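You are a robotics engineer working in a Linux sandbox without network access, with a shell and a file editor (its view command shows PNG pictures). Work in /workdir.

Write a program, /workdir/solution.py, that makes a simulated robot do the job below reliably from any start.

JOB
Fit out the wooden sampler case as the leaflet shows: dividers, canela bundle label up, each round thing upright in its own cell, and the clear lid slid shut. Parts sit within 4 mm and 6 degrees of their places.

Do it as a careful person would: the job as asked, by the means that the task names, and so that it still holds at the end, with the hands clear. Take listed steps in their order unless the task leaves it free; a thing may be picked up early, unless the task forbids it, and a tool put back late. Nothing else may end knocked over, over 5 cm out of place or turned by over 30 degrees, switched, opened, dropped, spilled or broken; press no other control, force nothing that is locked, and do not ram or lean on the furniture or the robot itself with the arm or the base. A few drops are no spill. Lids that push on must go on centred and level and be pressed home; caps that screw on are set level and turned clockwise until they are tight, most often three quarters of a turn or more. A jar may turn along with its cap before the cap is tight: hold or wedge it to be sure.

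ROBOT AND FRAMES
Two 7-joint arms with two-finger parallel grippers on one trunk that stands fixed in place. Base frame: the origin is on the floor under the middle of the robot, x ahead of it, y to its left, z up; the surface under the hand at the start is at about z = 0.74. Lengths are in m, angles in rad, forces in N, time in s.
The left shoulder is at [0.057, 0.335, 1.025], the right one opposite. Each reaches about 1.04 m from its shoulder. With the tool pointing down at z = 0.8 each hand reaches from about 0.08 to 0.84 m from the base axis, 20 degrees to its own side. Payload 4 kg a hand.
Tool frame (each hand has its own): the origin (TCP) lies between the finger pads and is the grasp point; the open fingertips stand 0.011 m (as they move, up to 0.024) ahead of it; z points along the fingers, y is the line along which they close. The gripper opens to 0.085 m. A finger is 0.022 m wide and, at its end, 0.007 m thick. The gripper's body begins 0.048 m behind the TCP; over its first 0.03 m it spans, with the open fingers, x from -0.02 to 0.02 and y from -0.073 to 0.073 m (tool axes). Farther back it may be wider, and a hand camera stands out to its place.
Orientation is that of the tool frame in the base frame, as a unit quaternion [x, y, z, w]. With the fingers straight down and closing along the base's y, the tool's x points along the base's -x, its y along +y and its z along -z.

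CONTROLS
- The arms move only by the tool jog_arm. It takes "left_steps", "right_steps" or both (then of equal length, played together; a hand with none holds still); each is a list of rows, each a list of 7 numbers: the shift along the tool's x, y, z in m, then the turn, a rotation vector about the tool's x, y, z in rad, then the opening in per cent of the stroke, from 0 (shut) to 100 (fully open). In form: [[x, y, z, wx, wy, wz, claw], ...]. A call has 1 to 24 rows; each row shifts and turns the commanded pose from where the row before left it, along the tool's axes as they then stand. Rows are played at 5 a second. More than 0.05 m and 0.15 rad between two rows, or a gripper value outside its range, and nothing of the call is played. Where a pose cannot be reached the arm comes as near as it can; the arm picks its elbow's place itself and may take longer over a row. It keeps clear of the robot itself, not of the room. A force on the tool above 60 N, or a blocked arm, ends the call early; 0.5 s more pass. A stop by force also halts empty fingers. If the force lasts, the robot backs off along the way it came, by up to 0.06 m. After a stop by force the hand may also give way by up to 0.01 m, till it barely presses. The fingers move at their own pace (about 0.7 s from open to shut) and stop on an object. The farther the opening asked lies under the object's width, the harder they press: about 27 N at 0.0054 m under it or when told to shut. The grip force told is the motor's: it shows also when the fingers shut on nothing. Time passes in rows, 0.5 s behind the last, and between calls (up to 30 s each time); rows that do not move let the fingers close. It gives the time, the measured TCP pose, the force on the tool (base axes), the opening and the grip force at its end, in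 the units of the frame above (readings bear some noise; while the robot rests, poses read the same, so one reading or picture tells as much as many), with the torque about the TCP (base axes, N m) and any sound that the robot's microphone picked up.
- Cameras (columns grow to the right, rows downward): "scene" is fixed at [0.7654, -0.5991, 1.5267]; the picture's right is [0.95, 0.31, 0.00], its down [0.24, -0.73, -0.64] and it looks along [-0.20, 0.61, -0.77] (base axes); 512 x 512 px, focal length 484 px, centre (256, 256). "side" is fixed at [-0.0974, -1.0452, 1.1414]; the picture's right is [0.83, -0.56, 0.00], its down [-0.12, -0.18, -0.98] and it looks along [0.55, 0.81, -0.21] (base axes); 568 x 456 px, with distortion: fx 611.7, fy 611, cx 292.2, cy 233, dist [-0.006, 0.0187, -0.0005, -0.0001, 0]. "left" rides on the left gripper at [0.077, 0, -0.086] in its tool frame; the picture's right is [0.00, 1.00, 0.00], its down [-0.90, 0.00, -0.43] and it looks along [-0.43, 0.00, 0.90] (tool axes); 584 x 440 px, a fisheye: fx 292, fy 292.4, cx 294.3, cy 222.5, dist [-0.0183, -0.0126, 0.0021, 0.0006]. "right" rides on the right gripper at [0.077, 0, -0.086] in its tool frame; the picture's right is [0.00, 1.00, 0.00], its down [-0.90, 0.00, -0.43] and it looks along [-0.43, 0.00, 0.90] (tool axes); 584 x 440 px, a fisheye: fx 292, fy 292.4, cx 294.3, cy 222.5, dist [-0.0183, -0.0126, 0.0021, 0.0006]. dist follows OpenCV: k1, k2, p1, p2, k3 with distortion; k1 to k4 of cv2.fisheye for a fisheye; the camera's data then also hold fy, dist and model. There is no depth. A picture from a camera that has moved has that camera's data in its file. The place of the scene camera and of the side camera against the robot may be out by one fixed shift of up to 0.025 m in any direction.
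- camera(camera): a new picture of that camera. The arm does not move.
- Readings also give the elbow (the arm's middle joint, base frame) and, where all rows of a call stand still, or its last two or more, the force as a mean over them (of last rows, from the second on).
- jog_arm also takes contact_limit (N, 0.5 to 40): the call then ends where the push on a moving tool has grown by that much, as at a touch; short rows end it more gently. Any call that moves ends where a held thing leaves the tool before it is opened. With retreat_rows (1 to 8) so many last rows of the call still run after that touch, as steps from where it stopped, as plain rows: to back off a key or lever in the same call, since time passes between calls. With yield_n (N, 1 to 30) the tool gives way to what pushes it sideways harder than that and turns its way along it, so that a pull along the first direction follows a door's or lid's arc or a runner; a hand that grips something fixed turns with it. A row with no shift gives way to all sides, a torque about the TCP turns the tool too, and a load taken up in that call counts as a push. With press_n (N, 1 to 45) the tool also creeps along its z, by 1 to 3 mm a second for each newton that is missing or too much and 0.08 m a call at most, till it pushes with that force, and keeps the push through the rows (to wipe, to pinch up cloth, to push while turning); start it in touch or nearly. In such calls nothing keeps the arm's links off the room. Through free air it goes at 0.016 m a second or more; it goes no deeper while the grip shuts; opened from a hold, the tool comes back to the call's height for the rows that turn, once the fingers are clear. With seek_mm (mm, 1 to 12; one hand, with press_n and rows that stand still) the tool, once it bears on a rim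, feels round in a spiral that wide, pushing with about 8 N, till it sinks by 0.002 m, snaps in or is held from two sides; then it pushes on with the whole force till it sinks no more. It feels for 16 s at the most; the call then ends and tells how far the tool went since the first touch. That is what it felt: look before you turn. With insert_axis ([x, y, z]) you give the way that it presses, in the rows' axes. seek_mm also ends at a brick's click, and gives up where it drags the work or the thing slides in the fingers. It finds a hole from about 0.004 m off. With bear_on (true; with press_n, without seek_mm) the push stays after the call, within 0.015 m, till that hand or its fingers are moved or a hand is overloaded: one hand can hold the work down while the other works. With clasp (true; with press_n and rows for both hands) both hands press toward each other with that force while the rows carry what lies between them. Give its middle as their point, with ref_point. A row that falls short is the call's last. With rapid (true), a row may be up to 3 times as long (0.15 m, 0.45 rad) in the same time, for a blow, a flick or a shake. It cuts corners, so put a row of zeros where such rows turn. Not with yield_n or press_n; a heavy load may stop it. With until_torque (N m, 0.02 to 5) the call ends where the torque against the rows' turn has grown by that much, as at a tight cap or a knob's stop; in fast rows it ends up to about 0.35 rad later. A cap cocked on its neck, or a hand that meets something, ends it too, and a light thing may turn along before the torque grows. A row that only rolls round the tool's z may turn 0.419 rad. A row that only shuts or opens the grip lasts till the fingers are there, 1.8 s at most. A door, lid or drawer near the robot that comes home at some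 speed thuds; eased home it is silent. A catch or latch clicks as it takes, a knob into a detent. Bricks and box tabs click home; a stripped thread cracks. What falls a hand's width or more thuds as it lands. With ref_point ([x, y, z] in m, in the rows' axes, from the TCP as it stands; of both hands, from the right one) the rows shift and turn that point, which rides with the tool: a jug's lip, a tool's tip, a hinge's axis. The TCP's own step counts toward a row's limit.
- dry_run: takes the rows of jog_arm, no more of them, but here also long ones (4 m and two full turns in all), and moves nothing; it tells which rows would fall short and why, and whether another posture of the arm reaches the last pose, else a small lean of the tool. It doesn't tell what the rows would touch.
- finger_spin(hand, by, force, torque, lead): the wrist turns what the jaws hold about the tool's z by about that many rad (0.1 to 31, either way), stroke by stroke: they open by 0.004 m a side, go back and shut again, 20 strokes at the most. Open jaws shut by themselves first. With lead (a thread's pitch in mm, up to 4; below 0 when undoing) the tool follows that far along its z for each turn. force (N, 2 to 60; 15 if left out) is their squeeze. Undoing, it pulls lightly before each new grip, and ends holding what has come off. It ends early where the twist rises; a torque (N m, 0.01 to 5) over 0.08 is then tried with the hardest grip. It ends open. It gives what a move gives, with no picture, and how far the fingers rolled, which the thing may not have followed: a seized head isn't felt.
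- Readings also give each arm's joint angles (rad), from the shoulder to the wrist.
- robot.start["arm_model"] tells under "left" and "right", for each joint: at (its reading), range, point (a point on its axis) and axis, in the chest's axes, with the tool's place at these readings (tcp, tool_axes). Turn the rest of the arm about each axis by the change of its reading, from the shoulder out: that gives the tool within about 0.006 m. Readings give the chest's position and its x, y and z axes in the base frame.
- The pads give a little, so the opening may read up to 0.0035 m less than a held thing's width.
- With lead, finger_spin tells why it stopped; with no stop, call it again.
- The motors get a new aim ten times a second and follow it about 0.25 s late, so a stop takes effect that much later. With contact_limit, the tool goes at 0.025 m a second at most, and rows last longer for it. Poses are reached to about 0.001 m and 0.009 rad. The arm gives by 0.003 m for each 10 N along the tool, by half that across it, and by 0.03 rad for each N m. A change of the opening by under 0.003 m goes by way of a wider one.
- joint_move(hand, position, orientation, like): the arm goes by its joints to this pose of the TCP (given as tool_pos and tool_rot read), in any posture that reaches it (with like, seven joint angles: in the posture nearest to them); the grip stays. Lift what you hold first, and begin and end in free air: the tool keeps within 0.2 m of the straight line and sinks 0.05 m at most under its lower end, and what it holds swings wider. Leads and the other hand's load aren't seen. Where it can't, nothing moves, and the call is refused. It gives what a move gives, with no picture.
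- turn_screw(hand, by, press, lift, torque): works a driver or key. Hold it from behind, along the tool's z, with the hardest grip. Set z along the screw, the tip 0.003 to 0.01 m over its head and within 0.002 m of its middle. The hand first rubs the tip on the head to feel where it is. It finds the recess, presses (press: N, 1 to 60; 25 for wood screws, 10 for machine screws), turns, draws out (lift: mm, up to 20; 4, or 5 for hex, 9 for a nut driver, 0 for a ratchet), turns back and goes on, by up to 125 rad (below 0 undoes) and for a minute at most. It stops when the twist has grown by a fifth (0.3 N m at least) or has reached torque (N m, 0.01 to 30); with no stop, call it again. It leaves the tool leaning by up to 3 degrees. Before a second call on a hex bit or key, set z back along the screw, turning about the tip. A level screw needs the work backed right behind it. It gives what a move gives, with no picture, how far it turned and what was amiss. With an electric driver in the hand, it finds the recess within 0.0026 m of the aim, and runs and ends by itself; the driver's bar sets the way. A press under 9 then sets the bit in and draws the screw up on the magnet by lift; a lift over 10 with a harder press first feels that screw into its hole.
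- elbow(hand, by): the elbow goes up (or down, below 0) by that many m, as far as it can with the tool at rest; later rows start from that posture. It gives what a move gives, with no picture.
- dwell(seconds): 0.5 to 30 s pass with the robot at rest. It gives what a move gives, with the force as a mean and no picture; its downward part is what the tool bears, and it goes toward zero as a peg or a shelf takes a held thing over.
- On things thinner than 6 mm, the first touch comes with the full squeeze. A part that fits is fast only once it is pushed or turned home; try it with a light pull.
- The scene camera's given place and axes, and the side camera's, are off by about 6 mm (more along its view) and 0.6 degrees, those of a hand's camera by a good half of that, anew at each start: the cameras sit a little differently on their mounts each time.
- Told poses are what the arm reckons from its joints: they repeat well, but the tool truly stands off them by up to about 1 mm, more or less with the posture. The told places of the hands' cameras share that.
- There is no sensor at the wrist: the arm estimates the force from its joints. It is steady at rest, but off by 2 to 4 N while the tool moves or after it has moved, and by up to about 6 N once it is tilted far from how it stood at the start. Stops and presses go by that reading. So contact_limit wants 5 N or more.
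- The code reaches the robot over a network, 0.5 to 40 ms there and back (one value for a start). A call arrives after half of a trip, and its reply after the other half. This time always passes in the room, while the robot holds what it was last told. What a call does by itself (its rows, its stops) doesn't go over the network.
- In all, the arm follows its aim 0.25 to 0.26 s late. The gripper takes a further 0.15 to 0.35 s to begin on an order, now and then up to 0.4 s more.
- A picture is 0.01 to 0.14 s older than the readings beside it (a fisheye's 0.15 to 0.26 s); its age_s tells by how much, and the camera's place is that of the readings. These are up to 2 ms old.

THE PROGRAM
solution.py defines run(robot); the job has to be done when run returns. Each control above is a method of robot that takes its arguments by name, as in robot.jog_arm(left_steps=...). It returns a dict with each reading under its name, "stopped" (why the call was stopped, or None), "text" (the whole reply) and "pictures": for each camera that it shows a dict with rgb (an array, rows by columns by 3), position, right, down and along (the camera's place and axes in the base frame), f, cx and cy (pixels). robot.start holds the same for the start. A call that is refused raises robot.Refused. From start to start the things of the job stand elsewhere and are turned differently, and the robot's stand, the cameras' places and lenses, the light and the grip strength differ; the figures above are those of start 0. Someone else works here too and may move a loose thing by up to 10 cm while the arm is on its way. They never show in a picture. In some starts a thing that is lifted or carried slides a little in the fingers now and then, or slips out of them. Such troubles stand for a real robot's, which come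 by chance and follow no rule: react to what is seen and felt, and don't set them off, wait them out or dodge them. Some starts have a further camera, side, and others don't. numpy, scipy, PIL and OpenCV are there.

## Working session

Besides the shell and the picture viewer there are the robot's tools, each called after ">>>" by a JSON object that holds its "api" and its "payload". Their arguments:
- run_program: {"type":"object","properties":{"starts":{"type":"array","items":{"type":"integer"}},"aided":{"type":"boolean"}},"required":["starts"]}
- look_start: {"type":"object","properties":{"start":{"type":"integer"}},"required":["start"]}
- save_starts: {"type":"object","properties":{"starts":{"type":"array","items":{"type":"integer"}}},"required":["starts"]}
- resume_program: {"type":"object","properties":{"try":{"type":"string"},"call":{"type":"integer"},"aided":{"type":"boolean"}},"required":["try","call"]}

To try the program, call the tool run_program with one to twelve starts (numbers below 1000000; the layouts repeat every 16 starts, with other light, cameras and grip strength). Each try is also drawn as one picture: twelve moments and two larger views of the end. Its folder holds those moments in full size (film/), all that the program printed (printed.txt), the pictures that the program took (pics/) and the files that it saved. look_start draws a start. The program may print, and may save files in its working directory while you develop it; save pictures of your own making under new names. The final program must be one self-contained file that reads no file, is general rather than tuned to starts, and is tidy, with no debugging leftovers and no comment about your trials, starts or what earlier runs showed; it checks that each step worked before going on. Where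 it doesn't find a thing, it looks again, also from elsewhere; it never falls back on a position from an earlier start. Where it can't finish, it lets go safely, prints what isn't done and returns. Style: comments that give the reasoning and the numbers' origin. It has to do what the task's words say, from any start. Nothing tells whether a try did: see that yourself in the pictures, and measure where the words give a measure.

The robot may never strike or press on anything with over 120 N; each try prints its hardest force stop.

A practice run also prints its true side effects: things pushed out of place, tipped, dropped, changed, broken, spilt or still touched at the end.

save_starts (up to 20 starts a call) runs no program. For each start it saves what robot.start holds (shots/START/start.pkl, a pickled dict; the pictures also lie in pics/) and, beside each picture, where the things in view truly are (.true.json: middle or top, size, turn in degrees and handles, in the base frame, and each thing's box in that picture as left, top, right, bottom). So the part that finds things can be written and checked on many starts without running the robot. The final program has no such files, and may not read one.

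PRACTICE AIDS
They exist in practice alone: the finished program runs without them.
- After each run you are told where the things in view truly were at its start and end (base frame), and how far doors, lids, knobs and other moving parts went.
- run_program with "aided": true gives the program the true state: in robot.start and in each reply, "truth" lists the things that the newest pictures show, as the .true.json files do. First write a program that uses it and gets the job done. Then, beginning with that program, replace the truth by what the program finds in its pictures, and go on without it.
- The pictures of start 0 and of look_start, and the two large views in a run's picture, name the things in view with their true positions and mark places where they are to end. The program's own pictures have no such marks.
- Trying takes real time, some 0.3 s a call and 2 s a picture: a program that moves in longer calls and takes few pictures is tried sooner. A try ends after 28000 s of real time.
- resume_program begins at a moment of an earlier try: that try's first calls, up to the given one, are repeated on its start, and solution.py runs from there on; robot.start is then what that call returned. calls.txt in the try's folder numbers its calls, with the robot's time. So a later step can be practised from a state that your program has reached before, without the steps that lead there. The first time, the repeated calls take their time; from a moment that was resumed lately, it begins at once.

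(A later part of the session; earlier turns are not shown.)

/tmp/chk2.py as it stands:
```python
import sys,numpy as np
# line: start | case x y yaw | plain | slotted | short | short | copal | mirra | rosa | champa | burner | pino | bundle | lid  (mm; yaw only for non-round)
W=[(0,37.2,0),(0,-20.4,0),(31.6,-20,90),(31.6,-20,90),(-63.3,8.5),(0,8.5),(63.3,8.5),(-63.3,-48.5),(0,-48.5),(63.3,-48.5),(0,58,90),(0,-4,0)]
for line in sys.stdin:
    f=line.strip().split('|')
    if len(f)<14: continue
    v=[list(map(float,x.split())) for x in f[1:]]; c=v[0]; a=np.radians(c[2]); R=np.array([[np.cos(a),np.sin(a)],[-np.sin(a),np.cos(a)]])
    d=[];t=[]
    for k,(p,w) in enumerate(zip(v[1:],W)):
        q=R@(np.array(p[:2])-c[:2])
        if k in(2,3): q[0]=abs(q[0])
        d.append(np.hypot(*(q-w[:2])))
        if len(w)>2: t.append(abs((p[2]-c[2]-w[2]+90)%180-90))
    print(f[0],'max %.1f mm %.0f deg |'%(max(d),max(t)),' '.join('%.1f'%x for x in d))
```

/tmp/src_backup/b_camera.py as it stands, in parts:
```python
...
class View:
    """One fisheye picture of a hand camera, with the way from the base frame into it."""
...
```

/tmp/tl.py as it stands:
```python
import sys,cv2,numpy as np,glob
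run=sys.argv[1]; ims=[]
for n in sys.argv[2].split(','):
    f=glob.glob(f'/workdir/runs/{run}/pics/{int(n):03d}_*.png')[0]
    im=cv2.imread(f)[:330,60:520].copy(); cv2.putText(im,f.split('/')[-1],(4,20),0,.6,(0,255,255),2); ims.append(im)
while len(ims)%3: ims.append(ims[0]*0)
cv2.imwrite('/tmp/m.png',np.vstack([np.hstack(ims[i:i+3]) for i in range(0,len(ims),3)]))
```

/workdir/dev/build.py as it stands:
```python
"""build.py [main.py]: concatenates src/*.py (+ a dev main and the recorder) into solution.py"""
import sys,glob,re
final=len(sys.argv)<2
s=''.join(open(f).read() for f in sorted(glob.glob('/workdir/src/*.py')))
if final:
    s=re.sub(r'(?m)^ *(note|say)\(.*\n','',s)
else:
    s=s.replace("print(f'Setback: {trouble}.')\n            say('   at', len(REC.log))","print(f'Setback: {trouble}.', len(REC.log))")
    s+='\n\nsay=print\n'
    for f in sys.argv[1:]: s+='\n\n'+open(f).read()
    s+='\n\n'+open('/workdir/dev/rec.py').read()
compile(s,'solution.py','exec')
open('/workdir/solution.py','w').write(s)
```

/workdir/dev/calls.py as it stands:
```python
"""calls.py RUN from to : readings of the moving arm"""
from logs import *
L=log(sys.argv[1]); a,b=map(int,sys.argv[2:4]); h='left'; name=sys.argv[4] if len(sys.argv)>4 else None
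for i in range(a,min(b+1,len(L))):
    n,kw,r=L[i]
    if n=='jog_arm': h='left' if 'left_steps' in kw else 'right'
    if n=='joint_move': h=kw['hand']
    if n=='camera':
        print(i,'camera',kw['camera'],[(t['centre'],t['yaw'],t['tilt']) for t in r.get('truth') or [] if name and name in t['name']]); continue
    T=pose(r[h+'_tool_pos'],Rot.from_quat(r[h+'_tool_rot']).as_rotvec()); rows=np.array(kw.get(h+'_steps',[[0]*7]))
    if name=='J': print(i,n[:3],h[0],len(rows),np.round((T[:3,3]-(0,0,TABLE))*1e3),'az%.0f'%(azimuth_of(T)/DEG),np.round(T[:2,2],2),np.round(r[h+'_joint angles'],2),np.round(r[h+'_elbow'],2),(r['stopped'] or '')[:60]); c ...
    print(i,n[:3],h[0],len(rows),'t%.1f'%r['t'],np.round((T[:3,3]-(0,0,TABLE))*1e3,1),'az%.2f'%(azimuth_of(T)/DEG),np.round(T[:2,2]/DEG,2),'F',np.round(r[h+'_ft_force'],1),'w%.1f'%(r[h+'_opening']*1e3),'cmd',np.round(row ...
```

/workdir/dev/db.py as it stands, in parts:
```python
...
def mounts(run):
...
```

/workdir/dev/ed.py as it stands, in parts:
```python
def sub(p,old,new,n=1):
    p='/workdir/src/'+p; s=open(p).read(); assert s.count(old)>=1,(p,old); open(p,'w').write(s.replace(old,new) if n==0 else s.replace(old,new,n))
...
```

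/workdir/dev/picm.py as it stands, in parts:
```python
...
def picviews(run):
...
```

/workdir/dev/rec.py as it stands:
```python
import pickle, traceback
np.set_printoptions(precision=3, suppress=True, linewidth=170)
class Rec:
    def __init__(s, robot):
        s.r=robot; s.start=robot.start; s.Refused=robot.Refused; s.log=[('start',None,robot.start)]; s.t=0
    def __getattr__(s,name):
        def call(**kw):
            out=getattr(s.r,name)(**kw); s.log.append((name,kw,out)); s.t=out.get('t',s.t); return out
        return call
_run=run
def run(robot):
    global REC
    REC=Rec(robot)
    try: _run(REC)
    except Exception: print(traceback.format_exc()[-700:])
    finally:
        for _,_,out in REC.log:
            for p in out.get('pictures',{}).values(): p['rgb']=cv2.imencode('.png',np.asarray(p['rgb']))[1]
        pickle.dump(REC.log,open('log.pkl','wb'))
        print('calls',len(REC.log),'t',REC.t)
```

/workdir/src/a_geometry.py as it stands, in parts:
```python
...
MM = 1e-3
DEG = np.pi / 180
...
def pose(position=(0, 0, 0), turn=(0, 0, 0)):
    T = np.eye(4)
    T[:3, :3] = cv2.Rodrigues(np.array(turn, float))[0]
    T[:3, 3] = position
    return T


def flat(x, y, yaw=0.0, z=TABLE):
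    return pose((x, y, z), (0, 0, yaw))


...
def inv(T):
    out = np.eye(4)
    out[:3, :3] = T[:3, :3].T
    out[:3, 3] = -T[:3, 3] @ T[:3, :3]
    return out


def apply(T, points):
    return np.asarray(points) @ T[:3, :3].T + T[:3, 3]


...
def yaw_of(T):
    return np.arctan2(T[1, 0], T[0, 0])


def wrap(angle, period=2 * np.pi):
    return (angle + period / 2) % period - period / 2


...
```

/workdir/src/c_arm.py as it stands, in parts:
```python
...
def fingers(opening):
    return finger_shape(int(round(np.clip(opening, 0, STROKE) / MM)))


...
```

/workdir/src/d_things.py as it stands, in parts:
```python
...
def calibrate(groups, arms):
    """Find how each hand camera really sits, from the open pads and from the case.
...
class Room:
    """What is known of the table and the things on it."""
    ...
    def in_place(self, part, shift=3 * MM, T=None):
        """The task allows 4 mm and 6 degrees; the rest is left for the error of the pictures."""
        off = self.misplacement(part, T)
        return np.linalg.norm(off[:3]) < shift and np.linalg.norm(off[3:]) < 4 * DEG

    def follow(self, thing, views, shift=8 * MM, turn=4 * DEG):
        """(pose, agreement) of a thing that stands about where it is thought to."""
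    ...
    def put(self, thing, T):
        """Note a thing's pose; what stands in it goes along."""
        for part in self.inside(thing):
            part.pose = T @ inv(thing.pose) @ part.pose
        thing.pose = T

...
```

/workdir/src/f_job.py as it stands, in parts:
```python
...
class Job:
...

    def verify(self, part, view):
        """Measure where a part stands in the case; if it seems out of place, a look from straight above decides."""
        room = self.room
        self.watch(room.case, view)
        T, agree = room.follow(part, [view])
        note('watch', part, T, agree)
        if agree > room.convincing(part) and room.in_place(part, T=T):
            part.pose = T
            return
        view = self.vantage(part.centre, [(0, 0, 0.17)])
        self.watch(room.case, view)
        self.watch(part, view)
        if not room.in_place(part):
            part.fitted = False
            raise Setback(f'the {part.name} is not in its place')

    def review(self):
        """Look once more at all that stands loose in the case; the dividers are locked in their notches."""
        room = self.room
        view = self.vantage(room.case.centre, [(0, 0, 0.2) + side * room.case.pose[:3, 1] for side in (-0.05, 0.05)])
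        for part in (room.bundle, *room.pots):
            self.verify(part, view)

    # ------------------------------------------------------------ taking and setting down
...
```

```bash
python3 /tmp/chk2.py <<'EOF'
408|597 25 -13|606 61 -13|593 6 -13|562 13 -104|623 -2 -103|538 48|600 34|661 19|526 -6|586 -20|648 -34|612 82 77|597 21 -13
409|589 37 -100|625 31 80|569 40 80|574 71 170|564 9 171|608 98|597 35|587 -27|552 108|540 46|530 -16|647 27 171|584 37 -100
410|636 75 -178|638 39 -178|636 95 -178|667 97 92|604 94 93|701 67|636 68|573 64|697 126|635 123|572 119|641 20 -87|636 80 -178
411|659 43 180|659 6 179|660 63 180|691 62 90|628 63 90|723 34|659 34|595 34|723 90|660 92|597 91|659 -15 90|659 47 180
412|579 -16 4|577 22 -176|580 -36 -176|549 -38 -86|612 -33 -85|516 -11|578 -7|642 -3|520 -67|582 -63|646 -58|575 43 -86|579 -20 4
413|592 27 -90|629 28 90|572 27 90|572 59 -180|572 -4 -179|600 92|600 28|601 -36|545 88|544 27|546 -36|649 28 -180|588 27 -90
414|563 62 -179|563 24 -179|563 81 -179|594 82 90|531 81 91|627 54|563 53|499 52|626 111|562 110|501 108|564 4 91|563 66 -179
415|540 72 46|513 98 46|554 59 46|532 36 136|576 81 136|489 32|534 78|580 124|530 -6|574 40|617 85|498 114 136|543 70 46
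EOF
cd /workdir; ls runs/040_start410/pics | grep png | tail -22 | tr '\n' ' '; cat dev/picm.py
```

```text
408 max 2.6 mm 1 deg | 0.7 1.1 0.5 0.5 0.9 1.3 0.4 2.6 2.3 2.5 2.0 0.9
409 max 1.4 mm 1 deg | 0.8 0.5 1.0 0.4 0.4 0.6 0.6 0.3 1.4 0.9 0.9 1.3
410 max 4.2 mm 1 deg | 1.4 0.8 0.9 0.3 2.2 1.5 0.3 0.7 0.8 2.5 4.2 1.0
411 max 1.7 mm 1 deg | 0.2 1.1 1.1 0.6 0.9 0.5 0.9 1.7 1.1 1.4 0.0 0.0
412 max 2.0 mm 1 deg | 1.1 0.5 0.2 0.8 1.2 0.7 0.5 2.0 1.4 2.0 1.1 0.3
413 max 2.7 mm 1 deg | 1.0 0.4 0.4 0.6 1.8 1.1 0.6 2.7 0.5 2.5 1.4 0.0
414 max 2.5 mm 1 deg | 1.0 1.4 0.6 0.4 0.8 0.5 0.9 0.8 0.5 2.5 0.0 0.1
415 max 2.2 mm 0 deg | 0.3 1.4 0.8 0.4 1.0 0.1 2.2 1.5 1.9 2.2 1.7 0.8
263_left.png 267_left.png 271_left.png 275_left.png 278_left.png 281_left.png 285_left.png 288_left.png 292_left.png 295_left.png 298_left.png 302_left.png 304_left.png 308_left.png 313_left.png 316_left.png 318_left.png 323_left.png 329_left.png 333_left.png 335_left.png 340_left.png """Measures the pots in the case frame from a final run's saved pictures."""
from logs import *
import json,re
def picviews(run):
    out=[]; mounts={'left':np.zeros(6),'right':np.zeros(6)}
    for f in sorted(glob.glob(f'/workdir/runs/{run}/pics/*.png')):
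        n,side=re.findall(r'(\d+)_(\w+)\.png',f)[0]
        if side not in mounts: continue
        p=json.load(open(f[:-3]+'json')); p['rgb']=cv2.imread(f)[...,::-1].copy()
        C=np.eye(4); C[:3]=np.c_[p['right'],p['down'],p['along'],p['position']]
        U,_,Vt=np.linalg.svd(C[:3,:3]); C[:3,:3]=U@Vt
        out.append((int(n),side,p,C@inv(CAMERA)))
    return out,mounts
if __name__=='__main__':
    run=sys.argv[1]; P,mounts=picviews(run); P={n:(s,p,T) for n,s,p,T in P}
    class A: 
        def __init__(s,m): s.mount=m; s.load=None
    arms=[A(mounts['right']),A(mounts['left'])]
    def V(n,o): s,p,T=P[n]; return View(p,T,mounts[s],fingers(o))
    room=Room(); room.arms=arms; room.walls.pose=None
    x,y,a=map(float,sys.argv[2].split(','))
    ns=sorted(P); vs=[V(n,.086) for n in ns[:10] if P[n][2][2,3]>.9]
    room.case.pose=flat(x,y,a*DEG); g=[vs,room.case.pose]; calibrate([g],arms); print(len(vs),mounts['right']*1e3,mounts['left']*1e3)
    for spec in sys.argv[3:]:
        n,o,x,y,a=map(float,spec.split(',')); v=V(int(n),o*MM)
        room.case.pose=flat(x,y,a*DEG)
        for p in room.parts[:-1]: p.pose=room.case.pose@p.place
        for sh in (20,8): T,ag=room.follow(room.case,[v],sh*MM); room.put(room.case,T)
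        s='%d case %.4f %.4f %.1f (%.2f) '%(n,*T[:2,3],yaw_of(T)/DEG,ag)
        for p in [room.bundle]+room.pots:
            U,ag=room.follow(p,[v]); d=(inv(T)@U-p.place)[:2,3]*1e3; s+=' %s %4.1f %4.1f (%.1f)'%(p.name[:3],*d,ag)
        print(s)
```

```bash
cd /workdir/dev; cat > t_b.py <<'EOF'
from picm import *
run=sys.argv[1]; P,mounts=picviews(run); P={n:(s,p,T) for n,s,p,T in P}
class A:
    def __init__(s,m): s.mount=m; s.load=None
arms=[A(mounts['right']),A(mounts['left'])]
def V(n,o): s,p,T=P[n]; return View(p,T,mounts[s],fingers(o))
room=Room(); room.arms=arms; room.walls.pose=None
x,y,a=map(float,sys.argv[2].split(',')); ns=sorted(P); vs=[V(n,.086) for n in ns[:10] if P[n][2][2,3]>.9]
room.case.pose=flat(x,y,a*DEG); calibrate([[vs,room.case.pose]],arms)
for n in ns[10:]:
    s,p,T0=P[n]
    if np.linalg.norm(T0[:2,3]-(x,y))>.16: continue
    v=V(n,.05); room.case.pose=flat(x,y,a*DEG)
    for p in room.parts[:-1]: p.pose=room.case.pose@p.place
    T,ag=room.follow(room.case,[v]); room.put(room.case,T)
    U,bg=room.follow(room.bundle,[v]); d=(inv(T)@U-room.bundle.place)[:2,3]*1e3
    print(n,s[0],np.round(apply(inv(T),T0[:3,3])*1e3),'case %.1f %.1f %.1f (%.2f)'%(*T[:2,3]*1e3,yaw_of(T)/DEG,ag),'bundle %4.1f %4.1f %4.1f (%.2f)'%(*d,wrap(yaw_of(inv(T)@U),np.pi)/DEG,bg))
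EOF
python3 t_b.py 040_start410 0.636,0.075,-178
```

```text
46 r [  0.  42. 111.] case 634.8 74.8 -177.7 (0.86) bundle -6.6 -4.0 -0.1 (0.54)
48 r [ 0. 43. 70.] case 634.8 74.8 -177.8 (0.93) bundle -3.1 -10.8  0.0 (0.56)
60 l [-0. 10. 78.] case 634.9 74.4 -177.6 (0.99) bundle  0.8 -12.5 -2.9 (0.25)
67 l [ 0. 27. 89.] case 634.9 74.7 -177.7 (0.89) bundle  0.2 -0.6 -0.2 (0.95)
80 l [  0.  37. 109.] case 635.0 74.3 -177.6 (0.84) bundle -0.9 -0.4 -0.2 (0.68)
86 l [ 1. 37. 65.] case 635.9 74.3 -177.4 (0.91) bundle -0.7 -0.4 -0.3 (0.72)
98 l [ 0. 31. 89.] case 636.3 74.9 -177.4 (0.81) bundle  0.4 -0.4 -0.1 (0.89)
111 l [  1. -21. 111.] case 636.1 74.3 -177.4 (0.85) bundle -0.8  0.3  0.0 (1.00)
118 l [  1. -21.  66.] case 636.0 74.2 -177.2 (0.90) bundle -0.7  1.1  0.0 (0.95)
123 l [  0. -20.  90.] case 635.8 74.4 -177.2 (0.89) bundle -0.7  0.4 -0.0 (0.98)
134 l [-31. -33. 110.] case 635.7 74.7 -177.3 (0.94) bundle  0.3 -0.6 -0.0 (0.90)
138 l [-31. -34.  69.] case 635.9 74.7 -177.3 (0.90) bundle  0.6 -0.5  0.2 (0.78)
143 l [-32. -39.  90.] case 635.9 74.2 -177.3 (0.93) bundle  0.4 -0.5 -0.0 (0.88)
156 l [ 31. -34. 110.] case 635.6 74.1 -177.9 (0.94) bundle -0.8 -0.4 -0.0 (0.83)
160 l [ 31. -33.  69.] case 635.9 74.4 -177.3 (0.90) bundle -0.9 -0.5 -0.1 (0.82)
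167 l [ 31. -39.  89.] case 636.0 74.6 -177.4 (0.94) bundle -1.0 -0.5 -0.0 (0.86)
177 l [-64.   8. 116.] case 636.0 74.6 -177.4 (0.91) bundle -5.9 -0.4  0.4 (0.98)
181 l [-64.   9.  74.] case 636.0 74.5 -177.4 (0.86) bundle -1.8 -0.1  0.2 (0.77)
183 l [-65.   9.  78.] case 635.9 74.3 -177.4 (0.87) bundle -1.7 -0.1  0.1 (0.78)
190 l [-65.  10.  89.] case 635.8 74.6 -177.4 (0.87) bundle -0.7 -3.9  0.1 (1.00)
192 l [  36. -147.   81.] case 635.9 74.5 -177.4 (0.97) bundle  0.0  0.0  0.0 (0.00)
197 l [  33. -146.   41.] case 633.2 74.8 -177.4 (0.93) bundle  0.0  0.0  0.0 (0.00)
200 l [ -0.   9. 115.] case 636.0 74.5 -177.4 (0.97) bundle -3.1 -4.0 -0.2 (1.00)
205 l [ 0.  8. 73.] case 635.8 74.3 -177.4 (0.94) bundle -2.9 -4.1 -0.1 (1.00)
210 l [ 0.  8. 89.] case 635.9 74.4 -177.4 (0.98) bundle -3.0 -4.1 -0.2 (1.00)
220 l [ 63.   9. 115.] case 635.8 74.8 -177.3 (0.88) bundle -3.6 -4.0 -0.2 (1.00)
223 l [63.  8. 73.] case 635.7 74.3 -177.4 (0.97) bundle -3.1 -4.0 -0.2 (1.00)
227 l [64.  9. 89.] case 636.0 74.4 -177.4 (0.99) bundle -3.0 -2.5  1.1 (1.00)
257 l [-57. -42. 123.] case 636.2 74.5 -177.3 (0.97) bundle -6.0 -1.2  1.1 (0.83)
263 l [-58. -42.  80.] case 635.7 74.3 -177.4 (0.92) bundle  0.0  0.0  0.0 (0.00)
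267 l [-58. -42.  92.] case 635.8 74.5 -177.4 (0.95) bundle  0.0  0.0  0.0 (0.00)
278 l [  2. -41. 115.] case 636.2 74.0 -177.3 (0.92) bundle -2.2 -2.5  1.0 (0.97)
281 l [  2. -40.  73.] case 636.2 74.5 -177.3 (0.88) bundle -2.8 -2.6  1.1 (0.99)
285 l [  1. -41.  92.] case 636.0 74.5 -177.3 (0.99) bundle -2.7 -2.5  1.1 (0.97)
295 l [ 60. -44. 122.] case 636.3 74.7 -177.3 (0.87) bundle -3.0 -2.2  1.2 (0.85)
298 l [ 60. -44.  80.] case 636.3 74.5 -177.4 (0.90) bundle -2.6 -2.5  1.7 (0.86)
302 l [ 60. -45.  90.] case 635.8 74.3 -177.4 (0.97) bundle -2.7 -2.3  1.5 (0.80)
304 l [ 35. -19. 142.] case 635.9 74.6 -177.4 (1.00) bundle -1.6 -2.5  1.1 (0.91)
316 l [  -0. -105.  103.] case 636.0 74.6 -177.4 (0.71) bundle -10.1 -1.2  1.4 (0.90)
335 l [  -1. -130.   75.] case 636.4 75.6 -177.6 (0.65) bundle -0.6 -1.1  1.4 (0.97)
340 l [ -0. -73.  89.] case 636.5 75.3 -177.6 (0.88) bundle -13.2 -1.8  1.3 (0.90)
```

```bash
cd /workdir; python3 /tmp/tl.py 040_start410 177,181,183,190,200,227; sed -n 150,172p runs/040_start410/calls.txt | tr '\n' ';'; ls runs/040_start410/pics | grep png | sed -n 30,50p | tr '\n' ' '
```

```text
150 279.7 s jog_arm;151 279.8 s camera;152 281.2 s jog_arm;153 281.3 s camera;154 282.5 s jog_arm;155 283.7 s jog_arm;156 285.8 s jog_arm;157 287.2 s jog_arm;158 289.2 s jog_arm;159 289.2 s camera;160 294.6 s jog_arm;161 294.7 s camera;162 296.5 s jog_arm;163 298.6 s jog_arm;164 300.4 s jog_arm;165 300.5 s camera;166 301.9 s jog_arm;167 305.2 s jog_arm;168 305.3 s camera;169 306.6 s jog_arm;170 309.7 s jog_arm;171 310.9 s jog_arm;172 312.0 s jog_arm;130_left.png 134_left.png 138_left.png 143_left.png 147_left.png 151_left.png 156_left.png 160_left.png 167_left.png 169_left.png 174_left.png 177_left.png 181_left.png 183_left.png 190_left.png 192_left.png 197_left.png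 200_left.png 205_left.png 210_left.png 212_left.png 
```

View /tmp/m.png

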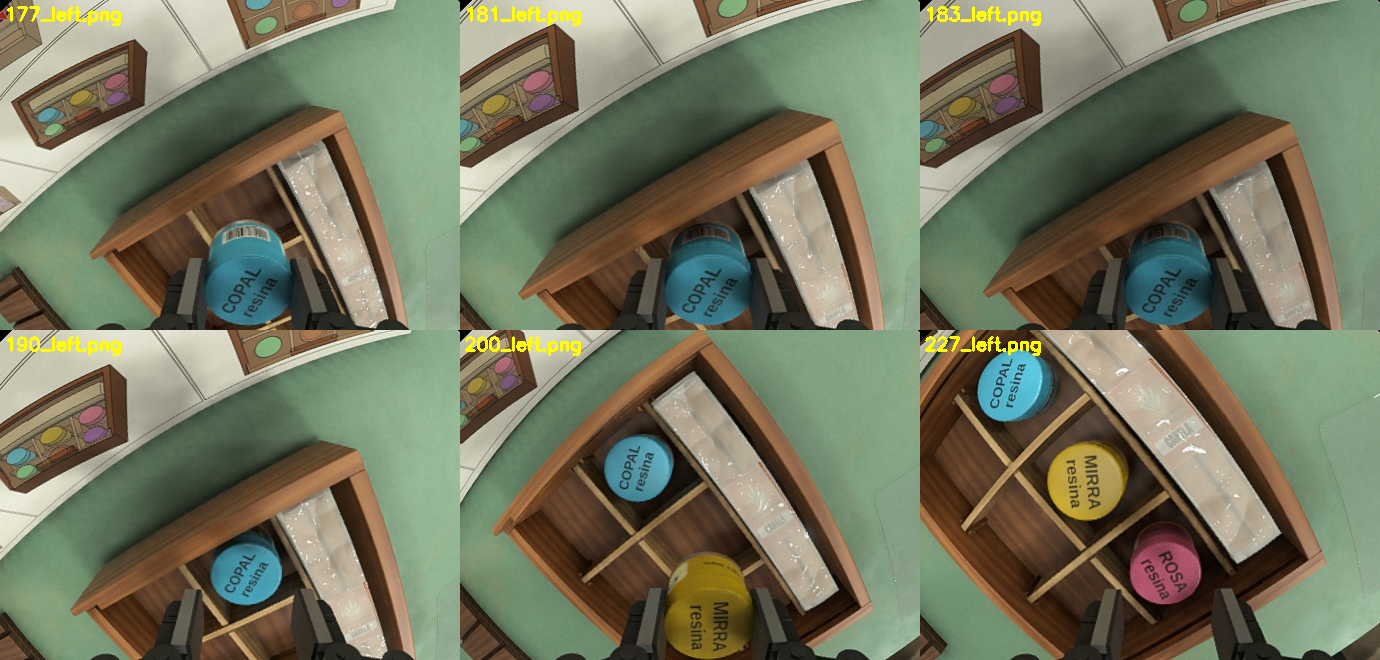

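```bash
cd /workdir/dev; python3 - <<'EOF'
from ed import *
sub('f_job.py','''    def verify(self, part, view):
        """Measure where a part stands in the case; if it seems out of place, a look from straight above decides."""''','''    def verify(self, part, view, within=3 * MM):
        """Measure where a part stands in the case; if it seems out of place, a look from straight above decides."""''')
sub('f_job.py','''room.in_place(part, T=T):
            part.pose = T''','''room.in_place(part, within, T):
            part.pose = T''')
sub('f_job.py','''        for part in (room.bundle, *room.pots):
            self.verify(part, view)
''','''        # Most of them are seen at a slant, which adds a millimetre to the error.
        for part in (room.bundle, *room.pots):
            self.verify(part, view, 2 * MM)
''')
EOF
python3 build.py notes.py
```

```text
(no output)
```

>>> {"api": "run_program", "payload": {"starts": [410,402], "aided": true}}

```text
start 410: the program ran to its end; ended at 578 s after 324 calls; force stops 0; side effects: none; picture: runs/041_start410/film.png
truly, at the start (base frame, m): wooden sampler case middle [0.635, 0.075, 0.768], turned -178.0 degrees; plain long divider middle [0.732, 0.348, 0.76], turned -91.0 degrees; slotted long divider middle [0.696, 0.348, 0.76], turned -91.0 degrees; short divider middle [0.66, 0.349, 0.76], turned -91.0 degrees; short divider middle [0.624, 0.35, 0.76], turned -91.0 degrees; copal resin tin middle [0.474, 0.229, 0.756], turned -40.0 degrees; mirra resin tin middle [0.593, 0.219, 0.756], turned 106.0 degrees; rosa resin tin middle [0.442, 0.401, 0.756], turned -142.0 degrees; champa cone tub middle [0.722, 0.515, 0.758], turned 128.0 degrees; clay cone burner middle [0.474, 0.564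, 0.755], turned 56.0 degrees; pino cone tub middle [0.552, 0.466, 0.758], turned -88.0 degrees; canela bar bundle middle [0.694, -0.153, 0.757], turned -18.0 degrees; clear sliding lid middle [0.504, -0.156, 0.749], turned -92.0 degrees; divider holder middle [0.678, 0.349, 0.748], turned -91.0 degrees
truly, at the end (base frame, m): wooden sampler case middle [0.636, 0.075, 0.768], turned -178.0 degrees; plain long divider middle [0.637, 0.038, 0.758], turned -178.0 degrees; slotted long divider middle [0.635, 0.095, 0.758], turned -178.0 degrees; short divider middle [0.667, 0.096, 0.758], turned 92.0 degrees; short divider middle [0.604, 0.094, 0.758], turned 92.0 degrees; copal resin tin middle [0.698, 0.068, 0.762], turned -55.0 degrees; mirra resin tin middle [0.636, 0.066, 0.762], turned 154.0 degrees; rosa resin tin middle [0.572, 0.065, 0.762], turned 178.0 degrees; champa cone tub middle [0.696, 0.124, 0.764], turned -55.0 degrees; clay cone burner middle [0.634, 0.123, 0.761], turned 32.0 degrees; pino cone tub middle [0.571, 0.122, 0.764], turned -152.0 degrees; canela bar bundle middle [0.637, 0.016, 0.763], turned -88.0 degrees; clear sliding lid middle [0.636, 0.079, 0.795], turned -178.0 degrees; rosa bar bundle middle [0.513, -0.637, 0.753], turned -90.0 degrees; pino bar bundle middle [0.513, -0.703, 0.753], turned -90.0 degrees; copal bar bundle middle [0.513, -0.769, 0.753], turned -90.0 degrees
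case [[0.75, 1.0], [0.83, 1.0]]
Setback: the champa tub has slipped out. 206
  214 located  champa tub    err[  0.2  -0.5   0.5] yaw    4 tilt 0/0
Setback: the pino tub is not in its place. 274
The case is fitted out and shut.
calls 325 t 578.4

start 402: the program ran to its end; ended at 553 s after 317 calls; force stops 0; side effects: none; picture: runs/041_start402/film.png
truly, at the start (base frame, m): wooden sampler case middle [0.678, 0.021, 0.768], turned -92.0 degrees; plain long divider middle [0.661, 0.25, 0.76], turned -69.0 degrees; slotted long divider middle [0.627, 0.237, 0.76], turned -69.0 degrees; short divider middle [0.594, 0.224, 0.76], turned -69.0 degrees; short divider middle [0.56, 0.211, 0.76], turned -69.0 degrees; copal resin tin middle [0.576, 0.417, 0.756], turned -32.0 degrees; mirra resin tin middle [0.469, 0.344, 0.756], turned 23.0 degrees; rosa resin tin middle [0.461, 0.031, 0.756], turned 15.0 degrees; champa cone tub middle [0.484, 0.141, 0.758], turned -29.0 degrees; clay cone burner middle [0.484, 0.253, 0.755], turned 1.0 degrees; pino cone tub middle [0.546, 0.063, 0.758], turned 75.0 degrees; canela bar bundle middle [0.762, -0.295, 0.757], turned 118.0 degrees; clear sliding lid middle [0.492, -0.206, 0.749], turned -179.0 degrees; divider holder middle [0.61, 0.23, 0.748], turned -69.0 degrees
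truly, at the end (base frame, m): wooden sampler case middle [0.597, 0.02, 0.768], turned -93.0 degrees; plain long divider middle [0.634, 0.017, 0.758], turned -93.0 degrees; slotted long divider middle [0.577, 0.021, 0.758], turned -93.0 degrees; short divider middle [0.579, 0.053, 0.758], turned -3.0 degrees; short divider middle [0.576, -0.011, 0.758], turned -3.0 degrees; copal resin tin middle [0.609, 0.083, 0.762], turned -101.0 degrees; mirra resin tin middle [0.606, 0.02, 0.762], turned 23.0 degrees; rosa resin tin middle [0.602, -0.044, 0.762], turned 63.0 degrees; champa cone tub middle [0.554, 0.084, 0.764], turned -39.0 degrees; clay cone burner middle [0.549, 0.023, 0.761], turned -18.0 degrees; pino cone tub middle [0.546, -0.039, 0.764], turned -83.0 degrees; canela bar bundle middle [0.655, 0.017, 0.763], turned 177.0 degrees; clear sliding lid middle [0.593, 0.02, 0.795], turned -93.0 degrees; rosa bar bundle middle [0.513, -0.737, 0.753], turned -90.0 degrees; divider holder middle [0.611, 0.23, 0.748], turned -69.0 degrees; pino bar bundle middle [0.513, -0.803, 0.753], turned -90.0 degrees
case [[0.87, 0.96], [0.79, 0.99]]
canela bundle 9.8 site [  0.6    0.02 -92.32]
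The case is fitted out and shut.
calls 318 t 553.5
```

```bash
cd /workdir/runs; grep -E '^(2[6-9][0-9]|   )' 041_start410/notes.txt | tail -42 | cut -c1-125; echo; grep -E '^(14[5-9]|15[0-9]|16[0-2])' 041_start410/notes.txt | cut -c1-125; python3 ../dev/calls.py 041_start410 147 160 canela | cut -c1-170
```

```text
    == canela bundl off [0.4 1.  0. ] tilt 0 t 109
    == plain long d off [ 0.5 -0.2  0. ] tilt 0 t 156
    == slotted long off [0.1 1.4 0. ] tilt 0 t 198
    == left short d off [-0.4  0.5  0. ] tilt 0 t 229
    == right short  off [-0.5 -0.4  0. ] tilt 0 t 262
    == copal tin    off [ 0.6  0.2 -0.5] tilt 0 t 293
    == mirra tin    off [-0.6  0.5 -0.5] tilt 0 t 320
    == rosa tin     off [ 0.1 -0.3 -0.5] tilt 0 t 353
    == champa tub   off [ 1.1  1.2 -0.5] tilt 0 t 424
    == clay burner  off [-0.2  0.5  0. ] tilt 0 t 459
262 watch    case         1.000 d[ -0.0  -0.5   0.0   0.0   0.0   0.0] err[ -0.4  -0.1   0.0] yaw    1 tilt 0/0
262 load0.97 pino tub     0.968 d[ -0.3   0.0  -0.2   0.0   0.0   0.0] err[  0.2  -0.1   0.3] yaw   13 tilt 1/0
267 watch    case         0.999 d[  0.0   0.1   0.0   0.0   0.0  -0.0] err[ -0.4   0.0   0.0] yaw    1 tilt 0/0
267 load0.95 pino tub     0.905 d[  3.8   0.0   2.7   0.0   0.0   0.0] err[  3.8   0.1   2.9] yaw   13 tilt 1/0
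271 watch    case         0.996 d[  0.1   0.3   0.0   0.0   0.0  -0.0] err[ -0.3   0.3   0.0] yaw    1 tilt 0/0
271 watch    pino tub     1.000 d[  0.9   0.5   0.0   0.0   0.0   0.0] err[  0.5   0.0   0.5] yaw   11 tilt 0/0
273 watch    case         0.960 d[ -0.3  -0.2   0.0   0.0   0.0  -0.1] err[ -0.6   0.0   0.0] yaw    0 tilt 0/0
273 watch    pino tub     0.946 d[  1.0   0.2   0.0   0.0   0.0   0.0] err[  0.5   0.2   0.5] yaw   11 tilt 0/0
273 SETBACK the pino tub is not in its place
280 watch    case         0.999 d[  0.0   0.2   0.0   0.0   0.0  -0.1] err[ -0.6   0.2   0.0] yaw    0 tilt 0/0
280 still    pino tub     1.000 d[ -0.6  -0.0   0.0   0.0   0.0   0.0] err[ -0.1  -0.1   0.5] yaw   11 tilt 0/0
    == pino tub     off [-0.3 -0.2 -0.5] tilt 0 t 507
282 watch    case         1.000 d[  0.4  -0.4   0.0   0.0   0.0   0.1] err[ -0.2  -0.1   0.0] yaw    1 tilt 0/0
282 watch    canela bundl 0.882 d[ -0.6  -0.7   0.0   0.0   0.0   0.0] err[ -0.6   0.5   0.0] yaw   -0 tilt 0/0
282 watch    case         1.000 d[ -0.0  -0.0   0.0   0.0   0.0  -0.0] err[ -0.2  -0.1   0.0] yaw    1 tilt 0/0
282 watch    copal tin    1.000 d[ -0.1  -0.3   0.0   0.0   0.0   0.0] err[ -0.5   0.2   0.5] yaw   27 tilt 0/0
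282 watch    case         1.000 d[ -0.0   0.0   0.0   0.0   0.0  -0.0] err[ -0.2  -0.1   0.0] yaw    1 tilt 0/0
282 watch    mirra tin    1.000 d[  0.2  -0.3   0.0   0.0   0.0   0.0] err[ -0.1   0.4   0.5] yaw   -2 tilt 0/0
282 watch    case         1.000 d[  0.0   0.0   0.0   0.0   0.0  -0.0] err[ -0.2  -0.1   0.0] yaw    1 tilt 0/0
282 watch    rosa tin     1.000 d[  0.4  -0.1   0.0   0.0   0.0   0.0] err[ -0.3   0.2   0.5] yaw  -25 tilt 0/0
282 watch    case         1.000 d[ -0.0  -0.0   0.0   0.0   0.0   0.0] err[ -0.2  -0.1   0.0] yaw    1 tilt 0/0
282 watch    champa tub   1.000 d[  0.2   0.1   0.0   0.0   0.0   0.0] err[  0.1   0.6   0.5] yaw   19 tilt 0/0
282 watch    case         1.000 d[  0.0   0.0   0.0   0.0   0.0   0.0] err[ -0.2  -0.1   0.0] yaw    1 tilt 0/0
282 watch    clay burner  1.000 d[ -0.1   0.1   0.0   0.0   0.0   0.0] err[ -0.3  -0.5   0.0] yaw   45 tilt 0/0
282 watch    case         1.000 d[ -0.0   0.0   0.0   0.0   0.0   0.0] err[ -0.2  -0.1   0.0] yaw    1 tilt 0/0
282 watch    pino tub     1.000 d[  0.1   0.5   0.0   0.0   0.0   0.0] err[ -0.5   0.2   0.5] yaw   11 tilt 0/0
285 watch    lid          0.979 d[  0.2   0.4   0.0   0.0   0.0   0.2] err[  0.5   1.1   0.2] yaw   -0 tilt 0/0
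293 watch    case         0.794 d[ -0.4   0.1   0.0   0.0   0.0   0.2] err[ -0.6   0.0   0.0] yaw    1 tilt 0/0
293 load1.00 lid          0.997 d[ -0.0  -0.0   0.2   0.0  -0.0  -0.0] err[ -0.4   0.4   0.6] yaw   -0 tilt 0/0
295 load1.00 lid          1.000 d[ -0.0   0.0   0.1   0.0  -0.0  -0.0] err[  0.1   0.3   0.7] yaw   -0 tilt 4/4
    == lid          off [-0.1  0.  -0.2] tilt 0 t 575

150 watch    case         0.913 d[  0.2  -0.1   0.0   0.0   0.0  -0.1] err[ -0.0  -0.1   0.0] yaw    0 tilt 0/0
150 load0.77 copal tin    0.794 d[ -1.0   0.0  -0.7   0.0  -0.0   0.0] err[ -0.5  -0.1  -1.1] yaw   25 tilt 0/0
156 watch    case         0.876 d[  0.1   0.1   0.0   0.0   0.0  -0.0] err[  0.1   0.0   0.0] yaw    0 tilt 0/0
156 load0.76 copal tin    0.773 d[ -1.1   0.0  -0.7   0.0  -0.0   0.0] err[ -0.9   0.1  -1.1] yaw   25 tilt 0/0
160 watch    case         0.882 d[ -0.3   0.2   0.0   0.0   0.0  -0.0] err[ -0.2   0.2   0.0] yaw    0 tilt 0/0
160 watch    copal tin    1.000 d[ -0.8  -0.3   0.0   0.0   0.0   0.0] err[ -0.1   0.1   0.5] yaw   26 tilt 0/0
162 watch    mirra tin    1.000 d[  0.2  -0.1   0.0   0.0   0.0   0.0] err[  0.0   0.4   0.5] yaw  -16 tilt 0/0
147 camera left [([0.636, 0.017, 0.763], -87.0, 0)]
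148 jog l 4 t275.9 [474.8 228.9  61.1] az-15.17 [-0. -0.] F [ 1.   0.7 -0.4] w37.6 cmd [  0.   0. -20.]  
149 jog l 15 t279.4 [697.8  69.5 114.7] az-27.41 [-0.31  0.19] F [-0.4  0.5 -1.7] w37.6 cmd [265.1  71.1 -54.8]  
150 camera left [([0.636, 0.017, 0.763], -87.0, 0)]
151 jog l 3 t280.8 [698.1  68.5 115.6] az-27.41 [-0.31  0.19] F [ 0.3  0.9 -2. ] w37.6 cmd [-0.  -0.  -0.9]  
152 jog l 3 t281.9 [698.7  70.1 116.5] az-27.41 [-0.22  0.05] F [ 0.7  0.4 -1.7] w37.6 cmd [-0.3 -0.6  0. ]  
153 jog l 3 t283.0 [697.6  68.7 114.9] az-27.41 [-0.31  0.19] F [ 1.5  0.7 -1.3] w37.6 cmd [-0.3  1.2  0.9]  
154 jog l 3 t284.2 [697.4  68.7 115.7] az-27.41 [-0.22  0.05] F [ 0.8  0.6 -1.5] w37.6 cmd [-0.  -0.  -0.7]  
155 jog l 13 t287.3 [697.6  68.8  73.7] az-27.41 [-0.31  0.19] F [ 0.9  0.7 -1.5] w37.6 cmd [ 0.1  0.  42.1]  
156 camera left [([0.636, 0.017, 0.763], -87.0, 0)]
157 jog l 8 t289.6 [697.2  68.8  54.4] az-27.41 [-0.31  0.19] F [ 0.6  0.6 -1.8] w37.6 cmd [ 0.   0.  19.6]  
158 jog l 1 t291.0 [697.3  68.8  54.7] az-27.41 [-0.31  0.19] F [ 1.6  0.2 -0.9] w40.3 cmd [0. 0. 0.]  
159 jog l 7 t293.0 [697.6  68.3  89.2] az-27.41 [-0.22  0.05] F [ 0.1  1.4 -1.4] w40.3 cmd [ -0.1  -0.  -34.9]  
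160 camera left [([0.636, 0.016, 0.763], -88.0, 0)]
```

```bash
cd /workdir/dev; python3 build.py; python3 /tmp/lint.py; cp ../solution.py final_042.py; grep -nE "note\(|say\(|REC|truth|open\(|pickle" ../solution.py; md5sum ../solution.py
```

```text
undefined set()
2445 lines; >120: 0 >130: 0
99a3c57472815eb0d56663ecaecf5ee2  ../solution.py
```

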